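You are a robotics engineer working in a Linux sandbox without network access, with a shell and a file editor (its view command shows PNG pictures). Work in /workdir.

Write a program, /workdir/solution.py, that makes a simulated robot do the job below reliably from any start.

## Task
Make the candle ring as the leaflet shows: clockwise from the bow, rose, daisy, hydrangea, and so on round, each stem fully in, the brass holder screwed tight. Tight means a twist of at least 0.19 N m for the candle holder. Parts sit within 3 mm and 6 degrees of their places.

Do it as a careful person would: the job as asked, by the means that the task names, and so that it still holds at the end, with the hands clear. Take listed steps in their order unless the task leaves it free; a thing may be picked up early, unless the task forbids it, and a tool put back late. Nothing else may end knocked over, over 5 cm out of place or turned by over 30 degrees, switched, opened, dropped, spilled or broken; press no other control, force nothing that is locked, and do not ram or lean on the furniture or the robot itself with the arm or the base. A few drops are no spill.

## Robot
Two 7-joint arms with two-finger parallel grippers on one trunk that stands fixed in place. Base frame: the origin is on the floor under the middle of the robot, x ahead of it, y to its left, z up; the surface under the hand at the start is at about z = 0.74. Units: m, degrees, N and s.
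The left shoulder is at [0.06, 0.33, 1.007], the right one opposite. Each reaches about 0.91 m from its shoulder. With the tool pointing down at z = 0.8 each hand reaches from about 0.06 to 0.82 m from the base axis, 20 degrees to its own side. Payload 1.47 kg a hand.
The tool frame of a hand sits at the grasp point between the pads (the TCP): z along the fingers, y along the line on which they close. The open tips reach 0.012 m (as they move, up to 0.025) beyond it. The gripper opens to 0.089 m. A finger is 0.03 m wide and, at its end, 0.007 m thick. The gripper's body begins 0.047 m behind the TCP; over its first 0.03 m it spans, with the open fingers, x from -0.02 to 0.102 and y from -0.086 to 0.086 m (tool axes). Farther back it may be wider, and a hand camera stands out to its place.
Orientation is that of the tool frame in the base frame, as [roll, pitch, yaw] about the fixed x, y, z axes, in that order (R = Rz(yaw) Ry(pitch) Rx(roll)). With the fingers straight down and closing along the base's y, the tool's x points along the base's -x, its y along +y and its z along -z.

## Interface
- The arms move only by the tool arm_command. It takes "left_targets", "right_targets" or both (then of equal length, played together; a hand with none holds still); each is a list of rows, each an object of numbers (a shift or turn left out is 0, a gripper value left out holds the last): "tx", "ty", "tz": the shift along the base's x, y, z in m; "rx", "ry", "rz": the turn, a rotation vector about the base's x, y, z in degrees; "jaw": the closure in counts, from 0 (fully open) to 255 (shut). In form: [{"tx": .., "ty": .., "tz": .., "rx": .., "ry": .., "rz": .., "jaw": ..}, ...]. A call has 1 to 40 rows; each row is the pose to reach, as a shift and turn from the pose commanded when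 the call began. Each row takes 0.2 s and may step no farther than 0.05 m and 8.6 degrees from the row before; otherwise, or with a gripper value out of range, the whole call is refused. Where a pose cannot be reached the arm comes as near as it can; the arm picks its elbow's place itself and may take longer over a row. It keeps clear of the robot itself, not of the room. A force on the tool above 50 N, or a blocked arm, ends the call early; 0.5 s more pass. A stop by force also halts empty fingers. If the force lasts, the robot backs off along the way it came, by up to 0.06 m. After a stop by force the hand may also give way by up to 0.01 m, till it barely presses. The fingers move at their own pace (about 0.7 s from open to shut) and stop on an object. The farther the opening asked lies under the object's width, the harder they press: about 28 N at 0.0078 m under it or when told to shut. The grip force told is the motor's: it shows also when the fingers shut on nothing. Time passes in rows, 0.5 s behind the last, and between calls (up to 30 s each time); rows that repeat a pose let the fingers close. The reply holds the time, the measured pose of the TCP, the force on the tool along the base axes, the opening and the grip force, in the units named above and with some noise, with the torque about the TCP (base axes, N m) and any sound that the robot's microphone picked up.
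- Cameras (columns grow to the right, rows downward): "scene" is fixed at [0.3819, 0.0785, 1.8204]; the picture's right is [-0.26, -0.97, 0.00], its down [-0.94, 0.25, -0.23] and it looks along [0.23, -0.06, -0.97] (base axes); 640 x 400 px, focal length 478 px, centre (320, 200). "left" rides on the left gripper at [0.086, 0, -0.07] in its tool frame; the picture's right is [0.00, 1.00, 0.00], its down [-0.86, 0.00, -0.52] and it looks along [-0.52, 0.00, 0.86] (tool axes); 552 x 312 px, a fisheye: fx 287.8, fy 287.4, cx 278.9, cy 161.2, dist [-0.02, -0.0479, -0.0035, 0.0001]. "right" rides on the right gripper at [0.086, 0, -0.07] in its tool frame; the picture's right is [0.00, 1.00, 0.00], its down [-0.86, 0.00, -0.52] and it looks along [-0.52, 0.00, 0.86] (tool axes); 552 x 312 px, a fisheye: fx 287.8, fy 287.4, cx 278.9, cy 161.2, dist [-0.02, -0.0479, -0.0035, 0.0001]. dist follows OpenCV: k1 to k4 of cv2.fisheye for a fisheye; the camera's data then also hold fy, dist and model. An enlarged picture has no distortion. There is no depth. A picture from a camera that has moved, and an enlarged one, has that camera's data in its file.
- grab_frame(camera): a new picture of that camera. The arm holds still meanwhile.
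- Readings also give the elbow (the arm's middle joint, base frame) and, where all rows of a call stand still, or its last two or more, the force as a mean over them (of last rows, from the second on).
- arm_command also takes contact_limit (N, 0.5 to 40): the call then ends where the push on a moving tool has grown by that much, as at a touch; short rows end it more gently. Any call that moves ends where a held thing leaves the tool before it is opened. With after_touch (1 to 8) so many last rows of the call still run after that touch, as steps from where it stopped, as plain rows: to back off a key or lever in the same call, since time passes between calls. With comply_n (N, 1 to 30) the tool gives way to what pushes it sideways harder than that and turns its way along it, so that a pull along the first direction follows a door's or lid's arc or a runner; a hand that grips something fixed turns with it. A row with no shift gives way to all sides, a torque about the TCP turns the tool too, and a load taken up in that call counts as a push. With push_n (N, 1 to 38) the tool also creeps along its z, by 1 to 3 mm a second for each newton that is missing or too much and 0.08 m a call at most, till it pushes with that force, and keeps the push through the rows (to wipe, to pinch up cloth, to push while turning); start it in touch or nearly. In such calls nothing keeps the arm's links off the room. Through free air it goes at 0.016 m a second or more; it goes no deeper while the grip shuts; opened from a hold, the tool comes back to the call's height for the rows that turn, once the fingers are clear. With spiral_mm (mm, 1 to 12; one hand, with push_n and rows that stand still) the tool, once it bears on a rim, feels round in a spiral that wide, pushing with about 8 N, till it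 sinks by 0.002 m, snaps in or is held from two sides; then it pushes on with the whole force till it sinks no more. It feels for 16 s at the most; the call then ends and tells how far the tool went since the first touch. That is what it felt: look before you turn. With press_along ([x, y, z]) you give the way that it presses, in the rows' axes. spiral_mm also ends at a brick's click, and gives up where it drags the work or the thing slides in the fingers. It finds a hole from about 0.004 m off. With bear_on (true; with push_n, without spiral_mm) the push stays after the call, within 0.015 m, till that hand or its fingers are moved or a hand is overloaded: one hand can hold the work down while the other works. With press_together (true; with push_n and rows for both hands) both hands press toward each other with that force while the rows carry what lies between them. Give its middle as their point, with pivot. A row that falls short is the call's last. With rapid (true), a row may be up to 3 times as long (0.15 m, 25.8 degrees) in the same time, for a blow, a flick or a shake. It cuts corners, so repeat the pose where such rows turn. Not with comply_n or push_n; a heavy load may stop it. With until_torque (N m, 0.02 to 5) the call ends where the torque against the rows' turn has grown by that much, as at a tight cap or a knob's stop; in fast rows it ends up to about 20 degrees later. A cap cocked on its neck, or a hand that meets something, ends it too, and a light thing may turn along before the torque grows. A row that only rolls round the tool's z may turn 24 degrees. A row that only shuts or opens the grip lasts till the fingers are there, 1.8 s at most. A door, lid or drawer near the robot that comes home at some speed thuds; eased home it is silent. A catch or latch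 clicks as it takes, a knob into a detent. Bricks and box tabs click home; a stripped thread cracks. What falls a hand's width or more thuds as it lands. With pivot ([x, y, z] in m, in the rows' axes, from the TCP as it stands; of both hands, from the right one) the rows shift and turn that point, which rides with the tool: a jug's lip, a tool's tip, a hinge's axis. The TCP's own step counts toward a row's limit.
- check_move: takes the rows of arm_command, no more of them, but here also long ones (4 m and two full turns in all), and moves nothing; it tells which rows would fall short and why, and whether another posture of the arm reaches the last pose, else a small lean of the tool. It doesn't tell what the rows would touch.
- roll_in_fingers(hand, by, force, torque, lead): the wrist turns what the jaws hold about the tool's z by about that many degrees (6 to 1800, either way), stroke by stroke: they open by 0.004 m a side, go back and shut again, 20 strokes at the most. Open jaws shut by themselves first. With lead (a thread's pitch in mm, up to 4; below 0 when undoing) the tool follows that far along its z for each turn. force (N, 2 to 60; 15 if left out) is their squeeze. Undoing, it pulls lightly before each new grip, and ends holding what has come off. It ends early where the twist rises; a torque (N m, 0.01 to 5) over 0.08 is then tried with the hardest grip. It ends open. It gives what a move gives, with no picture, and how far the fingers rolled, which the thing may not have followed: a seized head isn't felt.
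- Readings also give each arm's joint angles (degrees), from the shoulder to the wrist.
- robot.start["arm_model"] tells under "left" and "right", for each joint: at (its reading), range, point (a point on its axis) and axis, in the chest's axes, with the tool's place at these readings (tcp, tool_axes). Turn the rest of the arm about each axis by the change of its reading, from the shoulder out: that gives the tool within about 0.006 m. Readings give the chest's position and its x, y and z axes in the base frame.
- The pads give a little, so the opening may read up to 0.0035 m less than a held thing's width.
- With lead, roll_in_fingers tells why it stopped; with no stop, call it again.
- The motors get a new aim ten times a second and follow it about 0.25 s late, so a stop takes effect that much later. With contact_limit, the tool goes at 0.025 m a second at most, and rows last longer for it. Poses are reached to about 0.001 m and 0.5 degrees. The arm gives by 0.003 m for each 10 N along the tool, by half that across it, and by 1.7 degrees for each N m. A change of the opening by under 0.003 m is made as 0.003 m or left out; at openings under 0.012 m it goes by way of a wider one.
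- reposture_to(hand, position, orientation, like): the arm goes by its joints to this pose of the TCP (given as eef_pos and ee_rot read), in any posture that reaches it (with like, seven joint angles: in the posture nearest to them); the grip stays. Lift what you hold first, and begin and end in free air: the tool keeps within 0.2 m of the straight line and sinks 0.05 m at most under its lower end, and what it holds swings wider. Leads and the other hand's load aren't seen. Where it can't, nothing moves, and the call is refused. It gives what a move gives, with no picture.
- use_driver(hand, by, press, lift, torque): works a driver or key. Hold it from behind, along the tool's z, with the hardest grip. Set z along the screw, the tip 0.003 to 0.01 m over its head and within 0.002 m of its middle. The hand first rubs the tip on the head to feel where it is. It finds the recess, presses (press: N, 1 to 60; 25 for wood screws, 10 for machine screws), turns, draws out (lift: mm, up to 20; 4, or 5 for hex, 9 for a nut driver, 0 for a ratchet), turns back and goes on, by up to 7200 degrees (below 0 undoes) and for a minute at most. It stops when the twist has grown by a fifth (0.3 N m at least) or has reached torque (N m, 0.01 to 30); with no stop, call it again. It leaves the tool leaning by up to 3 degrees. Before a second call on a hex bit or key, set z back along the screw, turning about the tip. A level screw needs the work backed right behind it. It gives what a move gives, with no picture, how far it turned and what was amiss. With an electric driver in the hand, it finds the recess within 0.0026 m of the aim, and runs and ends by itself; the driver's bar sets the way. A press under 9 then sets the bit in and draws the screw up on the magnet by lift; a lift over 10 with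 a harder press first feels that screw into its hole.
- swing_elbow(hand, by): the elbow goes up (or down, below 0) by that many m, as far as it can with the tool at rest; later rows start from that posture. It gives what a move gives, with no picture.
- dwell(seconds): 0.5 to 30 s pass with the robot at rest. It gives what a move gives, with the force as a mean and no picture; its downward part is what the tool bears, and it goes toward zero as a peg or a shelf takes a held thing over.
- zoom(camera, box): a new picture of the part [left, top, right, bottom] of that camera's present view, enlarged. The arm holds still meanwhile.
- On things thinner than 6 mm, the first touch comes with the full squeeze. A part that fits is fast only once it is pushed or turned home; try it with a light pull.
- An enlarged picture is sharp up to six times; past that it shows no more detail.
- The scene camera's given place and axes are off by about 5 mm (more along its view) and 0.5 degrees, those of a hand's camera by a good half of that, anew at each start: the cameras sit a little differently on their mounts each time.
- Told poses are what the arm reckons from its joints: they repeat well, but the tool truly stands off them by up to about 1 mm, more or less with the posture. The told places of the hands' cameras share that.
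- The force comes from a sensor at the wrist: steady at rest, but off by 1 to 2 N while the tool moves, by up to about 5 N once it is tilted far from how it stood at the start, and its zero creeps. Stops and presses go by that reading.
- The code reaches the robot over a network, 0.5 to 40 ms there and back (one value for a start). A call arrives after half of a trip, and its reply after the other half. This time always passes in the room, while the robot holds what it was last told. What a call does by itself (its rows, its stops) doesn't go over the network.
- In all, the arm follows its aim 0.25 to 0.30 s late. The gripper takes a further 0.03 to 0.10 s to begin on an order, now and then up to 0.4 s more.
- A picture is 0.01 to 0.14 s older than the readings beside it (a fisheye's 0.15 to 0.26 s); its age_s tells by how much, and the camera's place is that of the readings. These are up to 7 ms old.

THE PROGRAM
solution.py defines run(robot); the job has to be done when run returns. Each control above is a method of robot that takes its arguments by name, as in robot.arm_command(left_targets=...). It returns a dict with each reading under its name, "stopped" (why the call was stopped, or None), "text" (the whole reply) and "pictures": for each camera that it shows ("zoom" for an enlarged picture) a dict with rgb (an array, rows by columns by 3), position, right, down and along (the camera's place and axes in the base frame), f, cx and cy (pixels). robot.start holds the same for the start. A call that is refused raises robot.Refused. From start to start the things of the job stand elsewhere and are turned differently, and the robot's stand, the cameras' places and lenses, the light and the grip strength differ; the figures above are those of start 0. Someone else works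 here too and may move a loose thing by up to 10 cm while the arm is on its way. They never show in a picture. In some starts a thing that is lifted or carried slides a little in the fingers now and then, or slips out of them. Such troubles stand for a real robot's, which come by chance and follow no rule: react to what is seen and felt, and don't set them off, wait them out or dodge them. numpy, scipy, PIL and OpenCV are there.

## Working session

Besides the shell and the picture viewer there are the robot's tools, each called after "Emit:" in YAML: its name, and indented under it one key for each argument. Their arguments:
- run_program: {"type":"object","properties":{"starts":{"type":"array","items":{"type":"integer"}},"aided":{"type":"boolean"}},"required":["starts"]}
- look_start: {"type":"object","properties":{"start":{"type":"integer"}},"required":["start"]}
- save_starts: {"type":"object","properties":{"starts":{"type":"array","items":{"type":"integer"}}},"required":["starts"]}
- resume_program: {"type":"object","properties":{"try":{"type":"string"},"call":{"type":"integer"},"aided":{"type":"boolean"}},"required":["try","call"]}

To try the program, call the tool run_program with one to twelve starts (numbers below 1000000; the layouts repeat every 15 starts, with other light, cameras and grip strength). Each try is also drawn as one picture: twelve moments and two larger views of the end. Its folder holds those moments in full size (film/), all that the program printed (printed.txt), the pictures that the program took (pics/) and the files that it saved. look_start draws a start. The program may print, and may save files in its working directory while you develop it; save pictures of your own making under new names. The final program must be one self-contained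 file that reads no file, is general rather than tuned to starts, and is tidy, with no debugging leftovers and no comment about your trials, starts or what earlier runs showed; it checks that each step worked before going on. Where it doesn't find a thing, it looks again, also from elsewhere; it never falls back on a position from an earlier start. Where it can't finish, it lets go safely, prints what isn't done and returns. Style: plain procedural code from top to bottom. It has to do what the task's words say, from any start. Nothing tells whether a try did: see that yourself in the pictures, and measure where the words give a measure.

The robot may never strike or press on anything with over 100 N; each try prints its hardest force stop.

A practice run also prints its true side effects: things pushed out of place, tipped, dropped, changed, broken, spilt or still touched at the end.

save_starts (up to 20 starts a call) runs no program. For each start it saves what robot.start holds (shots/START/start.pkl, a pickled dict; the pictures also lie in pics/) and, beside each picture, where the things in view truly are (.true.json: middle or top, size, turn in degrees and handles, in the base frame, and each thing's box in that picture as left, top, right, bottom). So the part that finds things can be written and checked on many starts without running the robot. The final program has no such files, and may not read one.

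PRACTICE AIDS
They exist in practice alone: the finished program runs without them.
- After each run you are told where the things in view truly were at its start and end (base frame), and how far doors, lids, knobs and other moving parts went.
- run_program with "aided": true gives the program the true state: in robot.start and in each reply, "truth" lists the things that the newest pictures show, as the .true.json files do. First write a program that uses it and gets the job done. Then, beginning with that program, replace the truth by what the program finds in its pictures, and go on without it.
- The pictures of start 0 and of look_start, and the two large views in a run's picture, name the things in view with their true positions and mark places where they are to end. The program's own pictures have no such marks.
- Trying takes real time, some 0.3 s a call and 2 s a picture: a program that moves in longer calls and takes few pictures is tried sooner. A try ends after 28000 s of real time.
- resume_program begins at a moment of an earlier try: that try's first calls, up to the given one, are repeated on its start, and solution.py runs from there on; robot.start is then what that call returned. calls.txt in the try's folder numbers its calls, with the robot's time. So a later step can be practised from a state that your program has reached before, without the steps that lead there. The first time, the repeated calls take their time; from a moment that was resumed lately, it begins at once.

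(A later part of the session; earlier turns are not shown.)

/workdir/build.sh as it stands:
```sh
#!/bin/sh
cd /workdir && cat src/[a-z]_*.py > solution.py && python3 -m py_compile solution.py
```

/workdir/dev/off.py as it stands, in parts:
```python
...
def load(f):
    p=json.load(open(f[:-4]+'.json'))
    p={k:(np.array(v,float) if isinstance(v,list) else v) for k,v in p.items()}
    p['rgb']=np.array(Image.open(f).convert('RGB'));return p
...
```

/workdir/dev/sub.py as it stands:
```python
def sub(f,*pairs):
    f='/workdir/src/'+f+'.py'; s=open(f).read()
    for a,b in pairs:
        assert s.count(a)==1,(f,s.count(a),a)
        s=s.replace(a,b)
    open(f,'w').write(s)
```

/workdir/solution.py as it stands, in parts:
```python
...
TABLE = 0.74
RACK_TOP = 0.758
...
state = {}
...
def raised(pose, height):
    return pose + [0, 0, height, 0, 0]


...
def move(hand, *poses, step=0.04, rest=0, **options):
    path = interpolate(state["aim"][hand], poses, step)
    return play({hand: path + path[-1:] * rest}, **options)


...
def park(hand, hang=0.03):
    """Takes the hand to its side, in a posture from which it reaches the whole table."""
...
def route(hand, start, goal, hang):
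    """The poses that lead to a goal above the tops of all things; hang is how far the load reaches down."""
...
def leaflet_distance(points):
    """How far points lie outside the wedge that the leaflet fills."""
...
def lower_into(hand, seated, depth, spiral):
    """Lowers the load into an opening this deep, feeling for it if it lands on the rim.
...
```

```bash
cd /workdir; cat src/e_work.py src/g_run.py src/z_dev.py
```

```text
# ---------------------------------------------------------------- taking and placing

def hang_of(kind):
    """How far a held part may reach below the TCP."""
    return PARTS[kind]["grip"] + 0.03


def locate(picture, kind, near, foot=TABLE):
    """The middle of an upright part of this kind that is seen from above near a point, or None."""
    grid = grid_around(near, 0.06, 0.0005)
    layer = plan_view(picture, grid)
    score = likeness(kind, layer, grid, foot) * (np.linalg.norm(grid["points"] - near, axis=-1) < 0.024)
    found = peaks(score, grid, 0.4, 0.04)
    if not found or np.linalg.norm(found[0][1] - near) > 0.016:
        return None
    point = found[0][1]
    if kind in MARKS:
        material, height, radius = MARKS[kind]
        mark = cv2.morphologyEx(layer(material, foot + height), cv2.MORPH_CLOSE,
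                                cv2.getStructuringElement(cv2.MORPH_ELLIPSE, (17, 17)))
        for _ in range(3):
            weight = (mark + 1e-6) * (np.linalg.norm(grid["points"] - point, axis=-1) < radius)
            point = np.tensordot(weight, grid["points"], 2) / weight.sum()
    return point


def still_there(hand, kind, at, foot=TABLE):
    """Whether the hand, just above this point, sees the part stand upright there."""
    grid = grid_around(at, 0.035, 0.001)
    picture = snap(hand, np.array([*at, foot + PARTS[kind]["grip"]]), 0.07)
    score = likeness(kind, plan_view(picture, grid), grid, foot)[np.linalg.norm(grid["points"] - at, axis=-1) < 0.003]
    note('score', kind, score.max())
    return score.max() > PARTS[kind]["match"]


def add_strangers(picture, at):
    """Takes note of parts that the picture shows near this point, where none was known to stand."""
    grid = grid_around(at, 0.12, 0.002)
    layer = plan_view(picture, grid)
    for thing in list_things({kind: likeness(kind, layer, grid) for kind in PARTS}, grid, 0.65):
        if np.linalg.norm(thing["at"] - at) < 0.1 and all(
                np.linalg.norm(thing["at"] - known["at"]) > 0.018 for known in state["things"]):
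            note('stranger', thing)
            state["things"].append(thing)


def holds(hand):
    """Whether the shut fingers have something between them."""
    return reading(hand, "finger_gap") > 0.012


def let_go(hand, gap, rise):
    """Opens the fingers and draws them straight up."""
    set_gap(hand, gap)
    state["load"] = None
    move(hand, raised(state["aim"][hand], rise), step=0.015)


def grasp(hand, kind, pose, narrowest, widest):
    """Lowers the open hand to the pose and shuts it; it lets go again if the width is wrong."""
    opening, above = float(reading(hand, "finger_gap")), state["aim"][hand]
    touched = move(hand, pose, contact_limit=8)
    if not touched and narrowest < set_gap(hand, 0) < widest:
        state["load"] = (hand, kind, pose)
        return True
    note('missed', touched, reading(hand, "finger_gap"))
    state["failed"].append((hand, pose))
    let_go(hand, opening, above[2] - state["aim"][hand][2])
    return False


def take(job):
    """Picks up the job's part. Returns whether the hand holds it."""
    hand, kind, thing = job["hand"], job["kind"], job["thing"]
    part = PARTS[kind]
    use(hand)
    set_gap(hand, part["width"] + OPEN_TO_TAKE)
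    picture = look_down(hand, thing["at"], best_grip(job, thing["at"], TABLE, OPEN_TO_TAKE, thing)[3], 0.12)
    at = locate(picture, kind, thing["at"])
    note('close', job, at)
    if at is None:
        return False
    thing["at"] = at
    add_strangers(picture, at)
    grip = best_grip(job, at, TABLE, OPEN_TO_TAKE, thing)
    if grip is None:
        return False
    above = raised(grip, part["height"] - part["grip"] + 0.015)
    if travel(hand, above, rest=1):
        state["failed"].append((hand, grip))
        return False
    settle_at(hand, above)
    if not (still_there(hand, kind, at) and grasp(hand, kind, grip, part["width"] - 0.004, part["width"] + 0.004)):
        return False
    forget(thing)
    note('grip', job)
    return True


def carry(hand, kind, above):
    """Brings the held part to this pose. Returns whether it is there and still held."""
    if not holds(hand) or travel(hand, above, hang_of(kind), step=0.03):
        return False
    settle_at(hand, above)
    return holds(hand)


def lower_into(hand, seated, depth, spiral):
    """Lowers the load into an opening this deep, feeling for it if it lands on the rim.

    Returns how high above its seat the load stays.
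    """
    move(hand, raised(seated, -0.006), contact_limit=5)
    note('touch', hand, seated)
    if 0.0018 < measured_pose(hand)[2] - seated[2] < depth + 0.007 and holds(hand):
        play({hand: [state["aim"][hand]] * 3}, push_n=9, spiral_mm=spiral, press_along=[0, 0, -1])
        note('spiral', hand, seated)
        move(hand, raised(state["aim"][hand], -0.002), contact_limit=1)
    return measured_pose(hand)[2] - seated[2]


def set_down(pose=None):
    """Lowers the load till it touches and lets go: at this pose, or else where it was taken from."""
    hand, kind, origin = state["load"]
    for goal in [origin] if pose is None else [pose, origin]:
        if holds(hand) and not travel(hand, raised(goal, 0.025), hang_of(kind), step=0.03):
            move(hand, raised(goal, -0.002), contact_limit=3)
            break
    gap = max(PARTS[kind]["width"], float(reading(hand, "finger_gap"))) + OPEN_TO_TAKE
    let_go(hand, min(gap, JAW_SPAN), 0.05)


def look_at_place(hand, place, yaw, hang=0.03):
    """A picture from above a place of the ring, and what read_ring finds in it."""
    picture = look_down(hand, ring_point(place), yaw, 0.15 if place is None else 0.2, hang)
    return picture, read_ring(picture)


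def is_seen_in_place(hand, kind, place, yaw):
    """Whether a look from above, or a second one at another yaw, shows the part in its place."""
    for turn in (0, -50 * np.sign(yaw + 1e-3)):
        picture, seen = look_at_place(hand, place, yaw + turn)
        note('after', kind, place, seen)
        if place in seen:
            return True
        at = locate(picture, kind, ring_point(None), PARTS[kind]["seat"]) if seen and place is None else None
        if at is not None and np.linalg.norm(at - ring_point(None)) < 0.0025:
            return True
    return False


def put(job):
    """Sets the held part into its place, or else back where it stood. Returns whether it is in."""
    hand, kind, place = job["hand"], job["kind"], job["place"]
    part = PARTS[kind]
    depth = part["rim"] - part["seat"]
    for spiral in (4, 6):
        seated = best_grip(job, ring_point(place), part["seat"], OPEN_TO_LEAVE)
        if seated is None or not holds(hand):
            break
        _, seen = look_at_place(hand, place, seated[3], hang_of(kind))
        at = seen.get(place, ring_point(place))
        note('ring', job, seen, at)
        seated = best_grip(job, at, part["seat"], OPEN_TO_LEAVE)
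        if not seen or seated is None:
            break
        if not carry(hand, kind, raised(seated, depth + 0.008)):
            state["failed"].append((hand, seated))
            continue
        note('held', job)
        if lower_into(hand, seated, depth, spiral) < part["play"] and holds(hand):
            let_go(hand, part["width"] + OPEN_TO_LEAVE, part["height"] - part["grip"] + 0.015)
            state["fitted"].append((kind, place))
            if is_seen_in_place(hand, kind, place, seated[3]):
                return True
            state["fitted"].pop()
            return False
    set_down()
    return False


# ---------------------------------------------------------------- screwing the holder on

def twist(hand, samples):
    """The mean torque with which the hand is held back in turning clockwise."""
    torques = []
    for _ in range(samples):
        state["reply"] = state["robot"].dwell(seconds=0.5)
        torques.append(reading(hand, "torque")[2])
    return np.mean(torques)


def holder_arc(start, end, tilt, step=8):
    """The poses that turn the hand round the holder from one yaw to another."""
    foot = PARTS["holder"]["seat"] - THREAD_TRAVEL
    count = max(1, int(np.ceil(abs(end - start) / step)))
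    return [grip_pose("holder", ring_point(None), foot, yaw, tilt) for yaw in np.linspace(start, end, count + 1)[1:]]


def choose_stroke():
    """The hand, tilt and first and last yaw of the longest free stroke round the holder, or None."""
    centre, around, ways = ring_point(None), obstacles(), []
    around = around[np.linalg.norm(around[:, :2] - centre, axis=1) > 0.01]
    for hand in HANDS:
        for tilt in TILTS[:5]:
            free = yaw_costs(hand, "holder", centre, PARTS["holder"]["seat"] - THREAD_TRAVEL, tilt, 0.01, around) < np.inf
            stretches = np.split(np.arange(len(YAWS)), np.flatnonzero(~free))
            yaws = YAWS[max((stretch[free[stretch]] for stretch in stretches), key=len)]
            if len(yaws) > 10:
                ways.append((min(len(yaws), 36) - 0.5 * tilt, hand, tilt,
                             min(yaws.max(), yaws.mean() + 105), max(yaws.min(), yaws.mean() - 105)))
    return max(ways)[1:] if ways else None


def tighten(hand, first, tilt):
    """Turns the holder on in small steps, weighing the twist at rest. Returns whether it is tight."""
    zero = twist(hand, 6)
    set_gap(hand, 0)
    for pose in holder_arc(first, first - 48, tilt, 3):
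        play({hand: [pose]})
        torque = twist(hand, 3) - zero
        note('creep', hand, torque)
        if torque > TIGHT - 0.02 and (torque + twist(hand, 3) - zero) / 2 > TIGHT:
            return True
    return False


def screw_holder():
    """Turns the holder down its stud stroke by stroke. Returns whether it is tight."""
    part, stroke = PARTS["holder"], choose_stroke()
    if stroke is None:
        return False
    hand, tilt, first, last = stroke
    use(hand)
    set_gap(hand, part["width"] + 0.012)
    if not look_at_place(hand, None, first)[1]:
        return False
    grip = holder_arc(first, first, tilt)[0]
    if (travel(hand, raised(grip, 0.035), rest=1) or not still_there(hand, "holder", ring_point(None), part["seat"])
            or not grasp(hand, "holder", grip, part["width"] - 0.004, part["width"] + 0.004)):
        return False
    tight = False
    for _ in range(int(2000 / (first - last)) + 1):
        if abs(set_gap(hand, 0) - part["width"]) > 0.004:
            break
        stop = play({hand: holder_arc(first, last, tilt)}, until_torque=0.08)
        note('stroke', hand, stop)
        set_gap(hand, part["width"] + 0.009)
        play({hand: holder_arc(state["aim"][hand][3], first, tilt)})
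        if stop:
            tight = tighten(hand, first, tilt)
            if tight:
                break
            set_gap(hand, part["width"] + 0.009)
            play({hand: holder_arc(state["aim"][hand][3], first, tilt)})
    let_go(hand, part["width"] + 0.009, 0.04)
    return is_seen_in_place(hand, "holder", None, state["aim"][hand][3]) and tight


# ---------------------------------------------------------------- the job

def fit(kind):
    """Brings the parts of one kind into their places. Returns whether all are in."""
    mishaps = 0
    while open_places(kind) and mishaps < 5:
        job = choose_job(kind) if loose(kind) else None
        note('job', job)
        if job and take(job) and put(job):
            continue
        mishaps += 1
        survey()
        note('survey')
        recover(kind)
    return not open_places(kind)


def fasten_holder():
    """Sets the holder on its stud and screws it tight. Returns whether it is."""
    for _ in range(3):
        if not fit("holder"):
            return False
        if screw_holder():
            return True
        survey()
        if loose("holder"):
            state["fitted"].clear()
    return False


def missing_picks():
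    """The picks that were fitted but aren't seen in their holes."""
    seen = look_at_place(state["hand"], None, 0)[1]
    return [(kind, place) for kind, place in state["fitted"] if place is not None and place not in seen
            and not is_seen_in_place(state["hand"], kind, place, 0)]


def build():
    """Does the steps of the leaflet in their order. Returns what isn't done, or None."""
    if not any(survey() and all(calibrate(hand) for hand in HANDS) for _ in range(3)):
        return "the ring wasn't found, so nothing is fitted"
    note('survey')
    if not fasten_holder():
        return "the holder isn't screwed tight, so the later steps are left out"
    for _ in range(2):
        for kind in PLACES:
            if not fit(kind):
                return f"not every {kind} is in its place, so the later steps are left out"
        missing = missing_picks()
        note('missing', missing)
        if not missing:
            return None
        state["fitted"] = [part for part in state["fitted"] if part not in missing]
    return "a pick has come out of its hole"


def run(robot):
    state.clear()
    state.update(robot=robot, reply=robot.start, table={}, error={hand: np.zeros(6) for hand in HANDS},
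                 leaflet=None, ring=None, racks=np.zeros((0, 2)), things=[], strays=[], fitted=[], failed=[], load=None)
    state["aim"] = {hand: measured_pose(hand) for hand in HANDS}
    for hand in HANDS:
        if abs(state["aim"][hand][3]) > 120:
            wound_clockwise = reading(hand, "joint angles")[6] > 0
            state["aim"][hand][3] = state["aim"][hand][3] % 360 - 360 * wound_clockwise
    try:
        undone = build()
    except robot.Refused as refusal:
        undone = f"the robot refused a call ({refusal}) with {len(state['fitted'])} parts fitted"
        state["aim"] = {hand: measured_pose(hand) for hand in HANDS}
        if state["load"]:
            set_down()
    for hand in HANDS:
        park(hand)
    print(f"Not done: {undone}." if undone else "The candle ring is made.")




import time as _time
NM={'battery candle':'candle','candle chimney':'chimney','candle holder':'holder'}
D=dict(truth=[],log=open('log.txt','w'))
def out(*a,loud=False):
    t=' '.join(str(x) for x in a); D['log'].write('%.0f #%d c%d '%(state['reply']['time_s'],D.get('n',0),state['robot'].n)+t+'\n'); D['log'].flush()
    if loud: print(t)
def mm(v): return 'None' if v is None or len(np.atleast_1d(v))==0 else '['+' '.join('%.1f'%x for x in np.atleast_1d(v)*1000)+']'
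def pp(p): return 'None' if p is None else '(%.0f %.0f %.0f y%.0f t%.0f)'%(*p[:3]*1000,*p[3:])
def tru(kind,p):
    T=[t for t in D['truth'] if NM.get(t['name'],t['name'].split()[0])==kind]
    return min(T,key=lambda t:np.linalg.norm(np.array(t['centre'][:2])-p[:2])) if T else None
def err(kind,p):
    t=None if p is None else tru(kind,p)
    return 'n/a' if t is None else mm(p-t['centre'][:len(p)])+' tilt %s z %s'%(t['tilt'],t['centre'][2])
import pickle as _pk, copy as _cp
REC=open('rec.pkl','wb'); _snap=snap
def snap(hand,*a,**k):
    p=_snap(hand,*a,**k); D['n']=D.get('n',-1)+1
    D.setdefault('recs',[]).append(dict(n=D['n'],pic={x:y for x,y in p.items() if x!='rgb'},truth=D['truth'],pose=measured_pose(hand),gap=float(reading(hand,'finger_gap')),job=_cp.deepcopy(D.get('job')),time=state['reply']['time_s'],
        state=_cp.deepcopy({x:state.get(x) for x in ('ring','fitted','things','strays','leaflet','racks','rack holes','failed')})))
    return p
def note(tag,*a):
    if tag=='job': D['job']=a[0]
    for r in D.pop('recs',[]): _pk.dump(dict(r,tag=tag,args=a if tag in('fit','after') else None),REC); REC.flush()
    if tag=='survey':
        out('survey',len(state['things']),' '.join(t['kind'][:2] for t in state['things']),mm(state['ring']['centre']),len(state['rack holes']))
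    elif tag=='job':
        j=a[0]; out('JOB',j and (j['kind'],j['place'],j['hand'],j['tilt'],mm(j['thing']['at'])))
    elif tag=='close': out(' ',tag,a[0]['kind'],None if a[1] is None else mm(a[1]-a[0]['thing']['at']),'err',err(a[0]['kind'],a[1]))
    elif tag in('grip','held'): h=a[0]['hand']; out(' ',tag,pp(measured_pose(h)),'gap',reading(h,'finger_gap'))
    elif tag=='ring': out('  ring',len(a[1]),a[0]['place'] in a[1],mm(a[2]-ring_point(a[0]['place'])),err('moss',ring_point(None))[:12])
    elif tag in('touch','spiral'): out(' ',tag,mm((measured_pose(a[0])-a[1])[:3]),reading(a[0],'force'),(state['reply']['stopped'] or '')[30:60])
    elif tag=='after': out('  after',len(a[2]),a[1] in a[2],err(a[0],ring_point(a[1])))
    elif tag=='stroke': out('  stroke',pp(state['aim'][a[0]]),reading(a[0],'force'),(a[1] or '')[30:60])
    elif tag=='creep': out('  creep %.3f'%a[1])
    elif tag=='fit': out('  FIT',a[0],mm(a[1]),'lean %.0f head %.0f q %.2f'%(np.degrees(np.arccos(a[2][2])),np.degrees(np.arctan2(a[2][1],a[2][0])),a[3]),err(a[0],a[1]+a[2]*PARTS[a[0]]['height']/2))
    elif tag=='plan': p=a[0]; g=p and p['grip']; out('  PLAN',g and (g['hand'],pp(g['pose']),'up %.0f sk %.2f c %.0f'%(g['upright'],g['skew'],p['cost']),'stand' if p['point'] is not None else 'lay',pp(p['pose'])))
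    elif tag=='fallen': out('  fallen hover %.2f'%a[1])
    elif tag=='hole': out('  hole',mm(a[0]))
    elif tag=='rescued': out('  RESCUED',a[0],mm(a[1]))
    else: out(' ',tag,*a)
class Spy:
    def __init__(s,r): s.r=r; s.start=r.start; s.Refused=r.Refused; s.n=0
    def __getattr__(s,name):
        def f(**k):
            if state and state['reply']['time_s']>D.get("cap",2000): raise RuntimeError('dev time cap')
            r=getattr(s.r,name)(**k); s.n+=1
            if 'truth' in r and r.get('pictures'): D['truth']=r['truth']
            st=r.get('stopped')
            if st and not ('contact_limit' in k and 'force on the tool changed' in st) and 'torque grew' not in st and 'spiral_mm' not in k: out('STOP',name,st[:150])
            for key in r:
                if 'sound' in key or 'hear' in key: out('SOUND',r[key])
            return r
        return f
_play=play
def play(*a,**k):
    r=_play(*a,**k)
    if r=='the hand is off its way' and 'push_n' not in k: out('SHORT',{h:(pp(p[-1]),pp(measured_pose(h))) for h,p in a[0].items()})
    return r
_run=run
def run(robot):
    t=_time.process_time()
    try: _run(Spy(robot))
    except Exception:
        import traceback; tb=traceback.format_exc(); out(tb); print('CRASH',tb[-150:])
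    print('cpu %.0f'%(_time.process_time()-t),'fitted',len(state['fitted']))
```

```bash
cd /workdir; cat src/f_rescue.py; cat dev/slip2.py dev/drop2.py dev/lg.sh dev/sub.py
```

```text
# ---------------------------------------------------------------- reading a fallen part's pose

def middle_height(kind):
    """How far the middle of a part's biggest piece lies from its foot."""
    profile = SHAPES[kind][-1][0]
    return (profile[0][0] + profile[-1][0]) / 2


def lowest_point(kind, foot, axis):
    """The height of the lowest point of a part whose axis runs from its foot in this direction."""
    return min(foot[2] + height * axis[2] - radius * np.hypot(*axis[:2])
               for profile, _, _ in SHAPES[kind] for height, radius in profile)


def levelled(axis, flat, steep):
    """The axis, made level or plumb where its upward part is below flat or above steep."""
    axis = axis * [abs(axis[2]) < steep, abs(axis[2]) < steep, abs(axis[2]) >= flat]
    return axis / np.linalg.norm(axis)


def on_ring(at):
    return np.linalg.norm(at[:2] - ring_point(None)) < RING_RADIUS


def on_table(at):
    """Whether a thing at this point can only be resting on the bare table."""
    return (np.linalg.norm(at[:2] - ring_point(None)) > RING_RADIUS + 0.02
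            and np.all(np.linalg.norm(state["racks"] - at[:2], axis=1) > 0.02))


def gain_maps(picture, kind):
    """For each piece of a part, how well each pixel suits it (-1 to 1), at half the picture's size."""
    layers, clear = materials(picture), clear_pixels(picture)
    any_piece = np.max([layers[material] for _, material, _ in SHAPES[kind]], axis=0)
    gains = [2 * np.maximum(layers[material], 0.5 * any_piece * (weight <= 1)) - 1
             for _, material, weight in SHAPES[kind]]
    return [cv2.resize(np.float32(np.where(clear, gain, np.maximum(gain, 0))), None, fx=0.5, fy=0.5,
                       interpolation=cv2.INTER_AREA) for gain in gains]


def overlap(kind, views, foot, axis):
    """How well a part's outline in this pose suits the views: the sum over its pixels, and the mean."""
    across = np.linalg.svd([axis])[2][1:]
    angles = np.linspace(0, 2 * np.pi, 16, endpoint=False)
    circle = np.c_[np.cos(angles), np.sin(angles)] @ across
    total = area = 0
    for picture, gains in views:
        labels = np.zeros(gains[0].shape, np.uint8)
        facing = np.sign(axis @ (picture["position"] - foot))
        for index, (profile, _, _) in sorted(enumerate(SHAPES[kind]), key=lambda item: facing * item[1][0][0][0]):
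            pixels = project(picture, np.vstack([foot + height * axis + radius * circle for height, radius in profile]))
            cv2.fillConvexPoly(labels, cv2.convexHull(np.int32(np.clip(pixels - 0.5, -2000, 2000) * 8)), index + 1, shift=4)
        for index, (_, _, weight) in enumerate(SHAPES[kind]):
            covered = gains[index][labels == index + 1]
            total, area = total + weight * covered.sum(), area + weight * abs(covered).sum()
    return total, total / max(area, 1)


def read_pose(kind, pictures, near):
    """The foot and axis of a part that the pictures show near a point, or None."""
    grid = grid_around(near, 0.06, 0.002)
    layers = [plan_view(picture, grid) for picture in pictures]
    closeness = ramp(np.linalg.norm(grid["points"] - near, axis=-1), 0.06, 0.02)
    blobs = [(score, *point, height) for height in (0.757, 0.767, 0.777, 0.79) for score, point in peaks(
        closeness * np.mean([band(layer(SHAPES[kind][-1][1], height), grid, 0, PARTS[kind]["width"] / 2)
                             for layer in layers], axis=0), grid, 0.1, 0.05)]
    if not blobs:
        return None
    middle = np.array(max(blobs)[1:])
    views = [(picture, gain_maps(picture, kind)) for picture in pictures]
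    resting = PARTS[kind] is not PICK and on_table(middle)

    def unpack(values):
        axis = values[3:] / np.linalg.norm(values[3:])
        if resting and kind != "holder":
            axis = levelled(axis, 0.8, 0.8)
        foot = values[:3] - middle_height(kind) * axis
        return foot + [0, 0, resting * (TABLE - lowest_point(kind, foot, axis))], axis

    def misfit(values):
        return -overlap(kind, views, *unpack(values))[0]

    axes = [(0, 0, 1), (0, 0, -1)] + [(np.cos(angle), np.sin(angle), rise) for rise in (0.5, 0, -0.45, -1.2)
                                      for angle in np.radians(np.arange(0, 360, 12))]
    fits = []
    for _ in range(2):
        for guess in sorted((np.r_[middle, axis] for axis in axes), key=misfit)[:2]:
            simplex = np.vstack([guess, guess + np.diag([0.004] * 3 + [0.25] * 3)])
            fits.append(minimize(misfit, guess, method="Nelder-Mead", options=dict(initial_simplex=simplex, maxfev=350)))
        best = min(fits, key=lambda fit: fit.fun).x
        middle = best[:3]
    note('fit', kind, *unpack(best), overlap(kind, views, *unpack(best))[1])
    foot, axis = unpack(best)
    if overlap(kind, views, foot, axis)[1] < 0.4:
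        return None
    middle, axis = foot + middle_height(kind) * axis, levelled(axis, 0.125, 0.99)
    return middle - middle_height(kind) * axis, axis


def examine(kind, at):
    """Looks at a point from three sides. Returns the foot and axis of the part there, or None."""
    hand = "left" if at[1] > 0 else "right"
    use(hand)
    set_gap(hand, 0)
    yaw = bearing(hand, at)
    ahead, left = tool_axes((0, 0, 0, yaw, 0))[:2, :2].T * [[1], [-1]]
    found = read_pose(kind, [look_down(hand, at, yaw, 0.085, aside=aside)
                             for aside in (0.11 * left, -0.11 * ahead, -0.11 * left)], at)
    if found is None and kind == "candle":
        at = locate(look_down(hand, at, yaw, 0.12), kind, at)
        return None if at is None else (np.array([*at, TABLE]), np.array([0, 0, 1]))
    return found


# ---------------------------------------------------------------- standing a fallen part up

def clear_spots(hand):
    """Points on the bare table, away from its edges and well within this hand's reach, with room all round."""
    grid = make_grid((0.38, -0.4), (0.72, 0.4), 0.02)
    points, around = grid["points"], obstacles()
    room = (np.linalg.norm(points[..., None, :] - around[:, :2], axis=-1) - around[:, 2]).min(-1)
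    score = np.minimum(room, 0.12) - 0.2 * abs(np.linalg.norm(points - shoulder(hand)[:2], axis=-1) - 0.48)
    return [point for _, point in peaks(score * (room > 0.05) * (points[..., 1] * SIDE[hand] > -0.15), grid, 0, 0.06)[:8]]


def low_pinch(kind, point, floor, yaw, tilt):
    """The pose that pinches a part at this point, or as little higher as keeps the pads off the floor."""
    return pinch_pose(kind, [*point[:2], max(point[2], floor + 0.003 + pad_extent(tilt))], yaw, tilt)


def fallen_grips(kind, foot, axis):
    """The ways to pinch a fallen part.

    Each tells the tilt at which the part would be upright in the hand, and where its foot would be.
    """
    floor = TABLE if on_table(foot + middle_height(kind) * axis) else max(TABLE, lowest_point(kind, foot, axis))
    heading = np.degrees(np.arctan2(axis[1], axis[0]))
    around, grips = obstacles(), []
    for yaw in (heading, heading - np.copysign(180, heading), *YAWS[::2]):
        for tilt in FALLEN_TILTS if abs(yaw) <= YAWS.max() else ():
            axes = tool_axes((0, 0, 0, yaw, tilt))
            forward, skew, along = axis @ axes
            upright = np.degrees(np.arctan2(forward, -along))
            pinch = PARTS[kind]["grip"] + (pad_extent(upright) if abs(upright) < 65 else PAD_MIDDLE)
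            pose = low_pinch(kind, foot + pinch * axis, floor, yaw, tilt)
            slack = round(min(OPEN_TO_TAKE + 0.05 * abs(skew), 0.085 - PARTS[kind]["width"]), 3)
            for hand in HANDS if PARTS[kind] is PICK or abs(skew) < 0.55 else ():
                grips.append(dict(hand=hand, pose=pose, slack=slack, skew=abs(skew), upright=upright,
                                  hold=(foot - pose[:3]) @ axes * [1, 0, 1],
                                  cost=pose_cost(hand, kind, pose, slack, around) + 60 * abs(skew)))
    return [grip for grip in grips if grip["cost"] < np.inf]


def standing_plans(kind, grips):
    """The ways to stand the part up at once from one of these grips, where it can be taken from next."""
    grips = [grip for grip in grips if grip["skew"] < 0.09 and -36 < grip["upright"] < 64]
    around, plans = obstacles(), []
    for hand in {grip["hand"] for grip in grips}:
        points = state["rack holes"] if PARTS[kind] is PICK else clear_spots(hand)
        onward = np.minimum(job_costs(kind, [dict(at=point) for point in points]).min(-1), 300).mean(-1)
        for grip in [grip for grip in grips if grip["hand"] == hand][:6]:
            for point, later in zip(points, onward):
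                poses = [hold_pose(grip["hold"], [*point, TABLE + 0.001], yaw, max(grip["upright"], -33))
                         for yaw in YAWS[::2]]
                costs = [pose_cost(hand, kind, pose, OPEN_TO_TAKE, around) for pose in poses]
                plans.append(dict(grip=grip, point=point, pose=poses[np.argmin(costs)],
                                  cost=grip["cost"] + min(costs) + later + 0.3 * abs(grip["upright"] - 10)))
    return plans


def laying_plans(kind, grips):
    """The ways to lay the part on a clear spot from one of these grips, so that it can be stood up next."""
    wanted = 66 if PARTS[kind] is PICK else 90
    options = []
    for grip in grips:
        leans = {tilt: (tilt - grip["upright"] + 180) % 360 - 180 for tilt in range(-30, 56, 5)}
        tilt = min(leans, key=lambda tilt: abs(abs(leans[tilt]) - wanted) + 10 * (leans[tilt] < 0))
        cost = grip["cost"] + abs(abs(leans[tilt]) - wanted) + 2 * max(0, abs(leans[tilt]) - 90)
        options.append((cost, grip, tilt, leans[tilt] > 0))
    around, plans = obstacles(), []
    for cost, grip, tilt, foot_ahead in sorted(options, key=lambda option: option[0])[:6]:
        hand = grip["hand"]
        for point in clear_spots(hand):
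            for yaw in YAWS[::4]:
                footward = yaw if foot_ahead else yaw - np.copysign(180, yaw)
                pose = low_pinch(kind, [*point, TABLE + PARTS[kind]["width"] / 2], TABLE + 0.001, yaw, tilt)
                onward = pose_cost(hand, kind, low_pinch(kind, [*point, 0], TABLE, footward, 60), 0.024, around)
                plans.append(dict(grip=grip, point=None, pose=pose,
                                  cost=cost + pose_cost(hand, kind, pose, OPEN_TO_TAKE, around) + min(onward, 150)))
    return plans


def plan_rescue(kind, foot, axis):
    """The cheapest plan that the arm can follow: to stand the part up, or else to lay it better; or None."""
    grips = fallen_grips(kind, foot, axis)
    if kind == "chimney":
        grips += fallen_grips(kind, foot + PARTS[kind]["height"] * axis, -axis)
    grips.sort(key=lambda grip: grip["cost"])
    for hand in HANDS if grips else ():
        park(hand)
    for make_plans in (standing_plans, laying_plans):
        for plan in sorted(make_plans(kind, grips), key=lambda plan: plan["cost"])[:30]:
            if plan["cost"] < np.inf and all(can_travel(plan["grip"]["hand"], pose, hang_of(kind))
                                             for pose in (plan["grip"]["pose"], plan["pose"])):
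                return plan
    return None


def pick_up_fallen(kind, grip):
    """Takes a fallen part in this grip. Returns whether the hand holds it."""
    hand, width = grip["hand"], PARTS[kind]["width"]
    use(hand)
    set_gap(hand, width + grip["slack"])
    above = raised(grip["pose"], 0.05)
    if travel(hand, above, rest=1):
        state["failed"].append((hand, grip["pose"]))
        return False
    settle_at(hand, above)
    if not grasp(hand, kind, grip["pose"], width / 2, width + grip["slack"] - 0.003):
        return False
    park(hand, hang_of(kind))
    return True


def find_rack_hole(hand, near):
    """Where the empty hole of a rack near this point lies exactly, or None."""
    use(hand)
    grid = grid_around(near, 0.025, 0.0005)
    picture = look_down(hand, near, bearing(hand, near), 0.07)
    found = peaks(rack_hole_likeness(plan_view(picture, grid), grid), grid, 0.1, 0.03)
    note('hole', found and found[0][1] - near)
    park(hand)
    return found[0][1] if found else None


def stand_in_rack(kind, plan):
    """Takes the fallen pick and sets it into the plan's hole of a rack. Returns where it stands, or None."""
    hand = plan["grip"]["hand"]
    hole = find_rack_hole(hand, plan["point"])
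    if hole is None:
        state["rack holes"] = [point for point in state["rack holes"] if point is not plan["point"]]
    if hole is None or not pick_up_fallen(kind, plan["grip"]):
        return None
    pose = hold_pose(plan["grip"]["hold"], [*hole, TABLE + 0.001], *plan["pose"][3:])
    for spiral in (5, 9):
        if (carry(hand, kind, raised(pose, RACK_TOP - TABLE + 0.012))
                and lower_into(hand, pose, RACK_TOP - TABLE, spiral) < 0.009 and holds(hand)):
            let_go(hand, PARTS[kind]["width"] + OPEN_TO_TAKE, 0.05)
            state["rack holes"] = [point for point in state["rack holes"] if point is not plan["point"]]
            return hole
    state["failed"].append((hand, pose))
    set_down()
    return None


def is_taken(kind, point):
    """Whether the leaflet or a known part leaves no room for a part of this kind at this point."""
    known = [(thing["kind"], thing["at"]) for thing in state["things"]]
    known += [(other, ring_point(place)) for other, place in state["fitted"]]
    return leaflet_distance(point) < 0.006 or any(
        np.linalg.norm(point[:2] - at) < 0.35 * (PARTS[kind]["width"] + PARTS[other]["width"]) for other, at in known)


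def rescue(kind, at):
    """Sees to it that the part near this point stands where it can be taken. Returns where, or None."""
    for _ in range(6):
        found = examine(kind, at)
        if found is None:
            return None
        foot, axis = found
        middle = foot + middle_height(kind) * axis
        at = middle[:2]
        if is_taken(kind, middle):
            return None
        if axis[2] > 0.95 and not on_ring(at) and job_costs(kind, [dict(at=at)]).min() < IMPOSSIBLE:
            return at
        plan = plan_rescue(kind, foot, axis)
        note('plan', plan)
        if plan is None:
            return None
        hand = plan["grip"]["hand"]
        if plan["point"] is not None and PARTS[kind] is PICK:
            hole = stand_in_rack(kind, plan)
            if hole is not None:
                return hole
        elif pick_up_fallen(kind, plan["grip"]):
            set_down(plan["pose"])
            state["failed"].append((hand, plan["pose"]))
            at = (state["aim"][hand][:3] + PAD_MIDDLE * tool_axes(state["aim"][hand])[:, 2])[:2]
    return None


def recover(kind):
    """Looks for the parts of this kind that are still needed, and sees to it that they stand."""
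    state["strays"] = [stray for stray in state["strays"] if stray["kind"] != kind]
    for thing in loose(kind) + list_strays(kind):
        if any(thing is other for other in loose(kind)):
            forget(thing)
        elif len(loose(kind)) == len(open_places(kind)):
            return
        at = rescue(kind, thing["at"])
        note('rescued', kind, at)
        if at is not None:
            state["things"].append(dict(kind=kind, at=at))



_carry=carry; _lap=look_at_place
def _slip(hand,p):
    if 'rng' not in D: D['rng']=np.random.default_rng(int(abs(state['robot'].start['left_eef_pos'][0])*1e4)+SEED); D['slips']=0
    if state['load'] and holds(hand) and D['slips']<4 and D['rng'].random()<p*(1 if PARTS[state['load'][1]] is PICK else 2.5):
        D['slips']+=1; out('INJECT slip',state['load'][1],pp(measured_pose(hand))); set_gap(hand,PARTS[state['load'][1]]['width']+0.006); move(hand,state['aim'][hand],rest=3); set_gap(hand,0)
def look_at_place(hand,*a,**k):
    if state['load'] and 'rng' in D and D['rng'].random()<0.5:
        move(hand,raised(state['aim'][hand],0.07)); _slip(hand,0.2)
    r=_lap(hand,*a,**k); _slip(hand,0.07); return r
def carry(hand,kind,above):
    r=_carry(hand,kind,above); _slip(hand,0.06); return r and holds(hand)
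SEED=0

_fasten=fasten_holder
def fasten_holder():
    rng=np.random.default_rng(int(abs(state['robot'].start['left_eef_pos'][0])*1e4)); cnt={}
    for thing in sorted(state['things'],key=lambda t:t['at'][1]):
        k=thing['kind']
        if cnt.get(k,0)>=1 or k=='holder' or (PARTS[k] is PICK and rng.random()<0.6): continue
        hand='left' if thing['at'][1]>0 else 'right'
        job=dict(kind=k,thing=thing,hand=hand,tilt=0)
        if best_grip(job,thing['at'],TABLE,OPEN_TO_TAKE,thing) is None:
            job['tilt']=22
            if best_grip(job,thing['at'],TABLE,OPEN_TO_TAKE,thing) is None: continue
        if not take(job): continue
        cnt[k]=cnt.get(k,0)+1
        p=raised(state['aim'][hand],0.03 if k in('candle','chimney') else rng.uniform(0.02,0.08)); move(hand,p)
        p=p+[0,0,0,0,50 if job['tilt']==0 else 40]; move(hand,p,rest=1); set_gap(hand,0.075); move(hand,raised(p,0.05),rest=4); state['load']=None
    survey(); note('survey'); out('DROPPED',[(t['name'][:8],t['tilt']) for t in D['truth'] if t['tilt']>5])
    return _fasten()
#!/bin/sh
# condensed log: only the unusual lines
grep -v -E " (creep|ring [0-9]+ False|after [0-9]+ False|c1 SHORT|fallen hover 0.[5-9]|hole \[|stroke|close [a-z]+ \[|score [a-z]+ (0\.9|1\.0)|grip \(|ring [0-9]+ True|held \(|touch \[|spiral \[|after [0-9]+ True|JOB \()" runs/$1/log.txt | cut -c1-${3:-135} | head -${2:-60}
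def sub(f,*pairs):
    f='/workdir/src/'+f+'.py'; s=open(f).read()
    for a,b in pairs:
        assert s.count(a)==1,(f,s.count(a),a)
        s=s.replace(a,b)
    open(f,'w').write(s)
```

```bash
cd /workdir; ls shots | head -30; python3 - <<'E'
import json,glob,numpy as np
P=[]
for f in glob.glob('shots/*/pics/*scene*.true.json')+glob.glob('shots/*/*scene*.true.json'):
    d=json.load(open(f))
    L=d if isinstance(d,list) else d.get('things',d)
    for t in L:
        if 'centre' in t: P.append((t['name'],*t['centre']))
names=sorted({p[0].split()[0] for p in P})
for n in names:
    a=np.array([p[1:] for p in P if p[0].split()[0]==n]); print(n,len(a),a.min(0),a.max(0))
E
ls runs; cat dev/lg2.sh
```

```text
0
1
10
11
12
13
14
2
3
4
5
6
7
8
9
battery 15 [ 0.449 -0.164  0.778] [0.801 0.48  0.778]
bow 15 [ 0.419 -0.144  0.763] [0.904 0.394 0.764]
candle 15 [ 0.454 -0.396  0.784] [ 0.701 -0.141  0.784]
daisy 60 [ 0.405 -0.439  0.763] [0.894 0.508 0.764]
hydrangea 60 [ 0.366 -0.444  0.763] [0.851 0.484 0.764]
moss 15 [ 0.655 -0.08   0.756] [0.708 0.107 0.756]
rose 60 [ 0.411 -0.379  0.763] [0.899 0.506 0.763]
002_start1
003_start1
004_start1
005_start1
006_start1
007_start1
008_start1
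009_start1
010_start1
011_start15
011_start17
011_start18
011_start19
012_start16
012_start20
012_start21
012_start22
012_start23
012_start24
012_start25
012_start26
012_start27
012_start28
012_start29
013_start1
014_start0
014_start2
014_start3
014_start4
014_start5
014_start6
015_start0
015_start10
015_start11
015_start4
015_start6
015_start7
015_start8
015_start9
016_start30
016_start31
016_start32
016_start33
016_start34
016_start35
016_start36
016_start37
016_start38
016_start39
016_start42
016_start43
017_start44
017_start45
017_start46
017_start48
018_start35
018_start36
019_start31
019_start42
020_start30
020_start42
021_start30
022_start30
023_start32
023_start42
024_start50
024_start51
024_start52
024_start53
025_start50
026_start51
026_start52
026_start53
026_start54
027_start51
027_start52
027_start53
027_start54
#!/bin/sh
dev/lg.sh $1 5000 400 | sed -n '/DROPPED/,$p' | sed -E "s/^[0-9]+ //; s/   */ /g; s/'//g; s/hydrangea/hy/g; s/ z 0\.[0-9]+//" | awk '!(/FIT/ && /lean [0-5] / && /tilt 0/)' | cut -c1-125 | sed -n "$2"
```

View /workdir/start0/pics/000_scene.png

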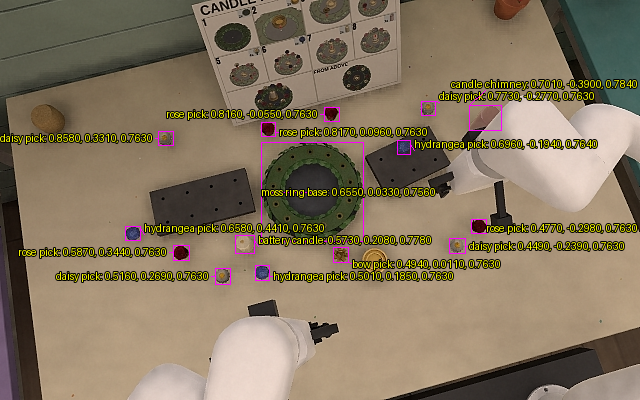

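```bash
cd /workdir; python3 - <<'E'
import sys; sys.path.insert(0,'dev')
from sub import sub
sub('a_head',('IMPOSSIBLE = 1e4\n','IMPOSSIBLE = 1e4\nOFF_ITS_WAY = "the hand is off its way"\n'))
sub('b_move',('stop = "the hand is off its way"','stop = OFF_ITS_WAY'),
 ('''    travel(hand, pose, hang, step=0.03 if state["load"] else 0.048)
''','''    move(hand, *route(hand, state["aim"][hand], pose, hang), step=0.03 if state["load"] else 0.048)
'''),
 ('''def travel(hand, goal, hang=0.03, **options):
    return move(hand, *route(hand, state["aim"][hand], goal, hang), **options)
''','''def travel(hand, goal, hang=0.03, **options):
    """Goes to a pose over the tops of all things, by way of parking if the arm's posture holds it back."""
    stop = move(hand, *route(hand, state["aim"][hand], goal, hang), **options)
    if stop == OFF_ITS_WAY:
        park(hand, hang)
        stop = move(hand, *route(hand, state["aim"][hand], goal, hang), **options)
    return stop
'''))
sub('f_rescue',('''[*hole, TABLE + 0.001], *plan["pose"][3:])''','''[*hole, TABLE + 0.004], *plan["pose"][3:])'''),
 ('''raised(pose, RACK_TOP - TABLE + 0.012))''','''raised(pose, RACK_TOP - TABLE + 0.009))'''),
 ('''lower_into(hand, pose, RACK_TOP - TABLE, spiral) < 0.009''','''lower_into(hand, pose, RACK_TOP - TABLE, spiral) < 0.006'''),
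 ('''[1] < 0.4:
        return None
    middle, axis''','''[1] < (0.3 if kind == "candle" else 0.4):
        return None
    middle, axis'''))
sub('d_look',('''    return near & (leaflet_distance(''','''    return near & (points[..., 0] > 0.275) & (leaflet_distance('''))
E
grep -n "def open_ground" -B2 -A8 src/*.py; ./build.sh; cat dev/slip2.py >> solution.py
```

```text
src/d_look.py:1:def open_ground(grid):
src/d_look.py-2-    """The points of a grid that lie within reach and in front of or beside the leaflet."""
src/d_look.py-3-    points = grid["points"]
src/d_look.py-4-    near = np.min([np.linalg.norm(points - shoulder(hand)[:2], axis=-1) for hand in HANDS], axis=0) < 0.91
src/d_look.py-5-    return near & (points[..., 0] > 0.275) & (leaflet_distance(np.dstack([points, np.full(points.shape[:2], TABLE)])) > 0.008)
src/d_look.py-6-
src/d_look.py-7-
src/d_look.py-8-def list_things(maps, grid, least):
src/d_look.py-9-    """The upright parts that the maps show off the ring."""
```

Emit:
run_program:
  starts: [55,56,57,58]
  aided: true

```text
start 55: the program ran to its end; ended at 1241 s after 786 calls; force stops 0; side effects: none; picture: runs/028_start55/film.png
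truly, at the start (base frame, m): moss ring base middle [0.66, 0.07, 0.756], turned -90.0 degrees; daisy pick middle [0.504, 0.247, 0.763], turned 31.0 degrees; rose pick middle [0.897, 0.352, 0.763], turned -47.0 degrees; hydrangea pick middle [0.637, 0.342, 0.764], turned -88.0 degrees; bow pick middle [0.561, 0.251, 0.763], turned 80.0 degrees; rose pick middle [0.84, 0.269, 0.763], turned -170.0 degrees; daisy pick middle [0.508, 0.36, 0.763], turned 139.0 degrees; hydrangea pick middle [0.838, 0.321, 0.763], turned 80.0 degrees; rose pick middle [0.615, -0.08, 0.763], turned 9.0 degrees; hydrangea pick middle [0.68, -0.177, 0.764], turned -94.0 degrees; daisy pick middle [0.427, -0.077, 0.763], turned 154.0 degrees; daisy pick middle [0.468, -0.152, 0.763], turned 160.0 degrees; hydrangea pick middle [0.626, -0.323, 0.763], turned -71.0 degrees; rose pick middle [0.598, -0.27, 0.763], turned -88.0 degrees; battery candle middle [0.463, 0.146, 0.778], turned -121.0 degrees; candle chimney middle [0.564, -0.161, 0.784], turned -78.0 degrees
truly, at the end (base frame, m): moss ring base middle [0.656, 0.068, 0.756], turned -89.0 degrees; daisy pick middle [0.721, 0.126, 0.776], turned 21.0 degrees; rose pick middle [0.741, 0.047, 0.776], turned -72.0 degrees; hydrangea pick middle [0.644, 0.154, 0.776], turned -82.0 degrees; bow pick middle [0.568, 0.067, 0.776], turned 62.0 degrees; rose pick middle [0.686, 0.15, 0.776], turned -123.0 degrees; daisy pick middle [0.605, 0.139, 0.776], turned 171.0 degrees; hydrangea pick middle [0.74, 0.089, 0.776], turned 6.0 degrees; rose pick middle [0.646, -0.019, 0.776], turned 16.0 degrees; hydrangea pick middle [0.578, 0.026, 0.776], turned 10.0 degrees; daisy pick middle [0.607, -0.005, 0.776], turned -15.0 degrees; daisy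 pick middle [0.722, 0.01, 0.776], turned -169.0 degrees; hydrangea pick middle [0.688, -0.014, 0.776], turned -55.0 degrees; rose pick middle [0.578, 0.108, 0.776], turned -15.0 degrees; battery candle middle [0.656, 0.068, 0.806], turned -122.0 degrees; candle chimney middle [0.655, 0.067, 0.812], turned -61.0 degrees
The candle ring is made.
cpu 108 fitted 16

start 56: the program ran to its end; ended at 788 s after 490 calls; force stops 0; side effects: none; picture: runs/028_start56/film.png
truly, at the start (base frame, m): moss ring base middle [0.663, 0.026, 0.756], turned -179.0 degrees; daisy pick middle [0.753, 0.49, 0.763], turned -146.0 degrees; rose pick middle [0.481, 0.011, 0.763], turned -91.0 degrees; hydrangea pick middle [0.554, 0.471, 0.763], turned -21.0 degrees; bow pick middle [0.904, 0.239, 0.763], turned -110.0 degrees; rose pick middle [0.796, 0.285, 0.763], turned 171.0 degrees; daisy pick middle [0.6, 0.232, 0.763], turned -144.0 degrees; hydrangea pick middle [0.457, 0.174, 0.763], turned 178.0 degrees; rose pick middle [0.465, -0.183, 0.763], turned 57.0 degrees; hydrangea pick middle [0.464, -0.106, 0.763], turned 149.0 degrees; daisy pick middle [0.563, -0.2, 0.763], turned 129.0 degrees; daisy pick middle [0.718, -0.139, 0.764], turned -84.0 degrees; hydrangea pick middle [0.723, -0.195, 0.764], turned -84.0 degrees; rose pick middle [0.816, -0.164, 0.763], turned 63.0 degrees; battery candle middle [0.547, 0.359, 0.778], turned -67.0 degrees; candle chimney middle [0.558, -0.346, 0.784], turned -67.0 degrees
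truly, at the end (base frame, m): moss ring base middle [0.659, 0.024, 0.756], turned 180.0 degrees; daisy pick middle [0.732, 0.073, 0.776], turned 165.0 degrees; rose pick middle [0.588, 0.074, 0.776], turned -86.0 degrees; hydrangea pick middle [0.747, 0.034, 0.776], turned -118.0 degrees; bow pick middle [0.573, 0.035, 0.776], turned -136.0 degrees; rose pick middle [0.7, 0.102, 0.776], turned 157.0 degrees; daisy pick middle [0.619, 0.102, 0.776], turned -110.0 degrees; hydrangea pick middle [0.661, 0.112, 0.776], turned -159.0 degrees; rose pick middle [0.638, -0.061, 0.776], turned 63.0 degrees; hydrangea pick middle [0.576, -0.006, 0.776], turned -132.0 degrees; daisy pick middle [0.717, -0.042, 0.776], turned 158.0 degrees; daisy pick middle [0.601, -0.041, 0.776], turned -151.0 degrees; hydrangea pick middle [0.68, -0.061, 0.776], turned -92.0 degrees; rose pick middle [0.741, -0.007, 0.776], turned 73.0 degrees; battery candle middle [0.66, 0.024, 0.806], turned 31.0 degrees; candle chimney middle [0.659, 0.023, 0.812], turned -37.0 degrees
The candle ring is made.
cpu 43 fitted 16

start 57: the program ran to its end; ended at 1455 s after 888 calls; force stops 0; side effects: none; picture: runs/028_start57/film.png
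truly, at the start (base frame, m): moss ring base middle [0.683, 0.028, 0.756], turned -2.0 degrees; daisy pick middle [0.793, 0.204, 0.763], turned 16.0 degrees; rose pick middle [0.419, 0.237, 0.763], turned 34.0 degrees; hydrangea pick middle [0.658, 0.444, 0.763], turned -176.0 degrees; bow pick middle [0.568, 0.213, 0.763], turned 90.0 degrees; rose pick middle [0.564, 0.329, 0.763], turned 36.0 degrees; daisy pick middle [0.509, 0.132, 0.763], turned 9.0 degrees; hydrangea pick middle [0.784, 0.414, 0.763], turned -30.0 degrees; rose pick middle [0.536, -0.249, 0.763], turned 95.0 degrees; hydrangea pick middle [0.507, -0.025, 0.763], turned -85.0 degrees; daisy pick middle [0.793, -0.219, 0.763], turned -21.0 degrees; daisy pick middle [0.794, -0.122, 0.763], turned 1.0 degrees; hydrangea pick middle [0.723, -0.214, 0.764], turned -90.0 degrees; rose pick middle [0.591, -0.254, 0.763], turned -101.0 degrees; battery candle middle [0.78, 0.311, 0.778], turned -98.0 degrees; candle chimney middle [0.679, -0.396, 0.784], turned 105.0 degrees
truly, at the end (base frame, m): moss ring base middle [0.68, 0.027, 0.756], turned -2.0 degrees; daisy pick middle [0.741, 0.09, 0.776], turned 4.0 degrees; rose pick middle [0.767, 0.013, 0.776], turned 20.0 degrees; hydrangea pick middle [0.606, -0.021, 0.776], turned 110.0 degrees; bow pick middle [0.593, 0.019, 0.776], turned 75.0 degrees; rose pick middle [0.705, 0.111, 0.776], turned 19.0 degrees; daisy pick middle [0.625, 0.094, 0.776], turned 70.0 degrees; hydrangea pick middle [0.763, 0.054, 0.776], turned -110.0 degrees; rose pick middle [0.6, 0.06, 0.776], turned -8.0 degrees; hydrangea pick middle [0.662, 0.112, 0.776], turned -32.0 degrees; daisy pick middle [0.637, -0.05, 0.776], turned 126.0 degrees; daisy pick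 middle [0.751, -0.026, 0.776], turned 45.0 degrees; hydrangea pick middle [0.719, -0.053, 0.776], turned -79.0 degrees; rose pick middle [0.678, -0.061, 0.776], turned -112.0 degrees; battery candle middle [0.68, 0.026, 0.806], turned -117.0 degrees; candle chimney middle [0.68, 0.027, 0.812], turned 140.0 degrees
The candle ring is made.
cpu 124 fitted 16

start 58: the program ran to its end; ended at 390 s after 258 calls; force stops 0; side effects: none; picture: runs/028_start58/film.png
truly, at the start (base frame, m): moss ring base middle [0.67, 0.032, 0.756], turned -91.0 degrees; daisy pick middle [0.572, 0.428, 0.763], turned 62.0 degrees; rose pick middle [0.589, 0.336, 0.763], turned 151.0 degrees; hydrangea pick middle [0.478, 0.288, 0.763], turned -11.0 degrees; bow pick middle [0.802, 0.32, 0.763], turned 59.0 degrees; rose pick middle [0.564, 0.188, 0.763], turned 110.0 degrees; daisy pick middle [0.813, 0.233, 0.763], turned 84.0 degrees; hydrangea pick middle [0.748, 0.46, 0.763], turned -96.0 degrees; rose pick middle [0.537, -0.312, 0.763], turned 41.0 degrees; hydrangea pick middle [0.734, -0.363, 0.763], turned -75.0 degrees; daisy pick middle [0.487, -0.077, 0.763], turned 86.0 degrees; daisy pick middle [0.489, 0.0, 0.763], turned -122.0 degrees; hydrangea pick middle [0.403, -0.175, 0.763], turned -123.0 degrees; rose pick middle [0.89, -0.266, 0.763], turned -37.0 degrees; battery candle middle [0.479, 0.226, 0.778], turned 71.0 degrees; candle chimney middle [0.598, -0.155, 0.784], turned -72.0 degrees
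truly, at the end (base frame, m): moss ring base middle [0.67, 0.032, 0.756], turned -91.0 degrees; daisy pick middle [0.572, 0.428, 0.763], turned 62.0 degrees; rose pick middle [0.589, 0.336, 0.763], turned 151.0 degrees; hydrangea pick middle [0.478, 0.288, 0.763], turned -11.0 degrees; bow pick middle [0.802, 0.32, 0.763], turned 59.0 degrees; rose pick middle [0.564, 0.188, 0.763], turned 110.0 degrees; daisy pick middle [0.813, 0.233, 0.763], turned 84.0 degrees; hydrangea pick middle [0.748, 0.46, 0.763], turned -96.0 degrees; rose pick middle [0.537, -0.312, 0.763], turned 41.0 degrees; hydrangea pick middle [0.734, -0.363, 0.763], turned -75.0 degrees; daisy pick middle [0.487, -0.077, 0.763], turned 86.0 degrees; daisy pick middle [0.489, 0.0, 0.763], turned -122.0 degrees; hydrangea pick middle [0.403, -0.175, 0.763], turned -123.0 degrees; rose pick middle [0.89, -0.266, 0.763], turned -37.0 degrees; battery candle middle [0.479, 0.226, 0.778], turned 71.0 degrees; candle chimney middle [0.598, -0.155, 0.784], turned -72.0 degrees
Not done: the holder isn't screwed tight, so the later steps are left out.
cpu 72 fitted 0
```

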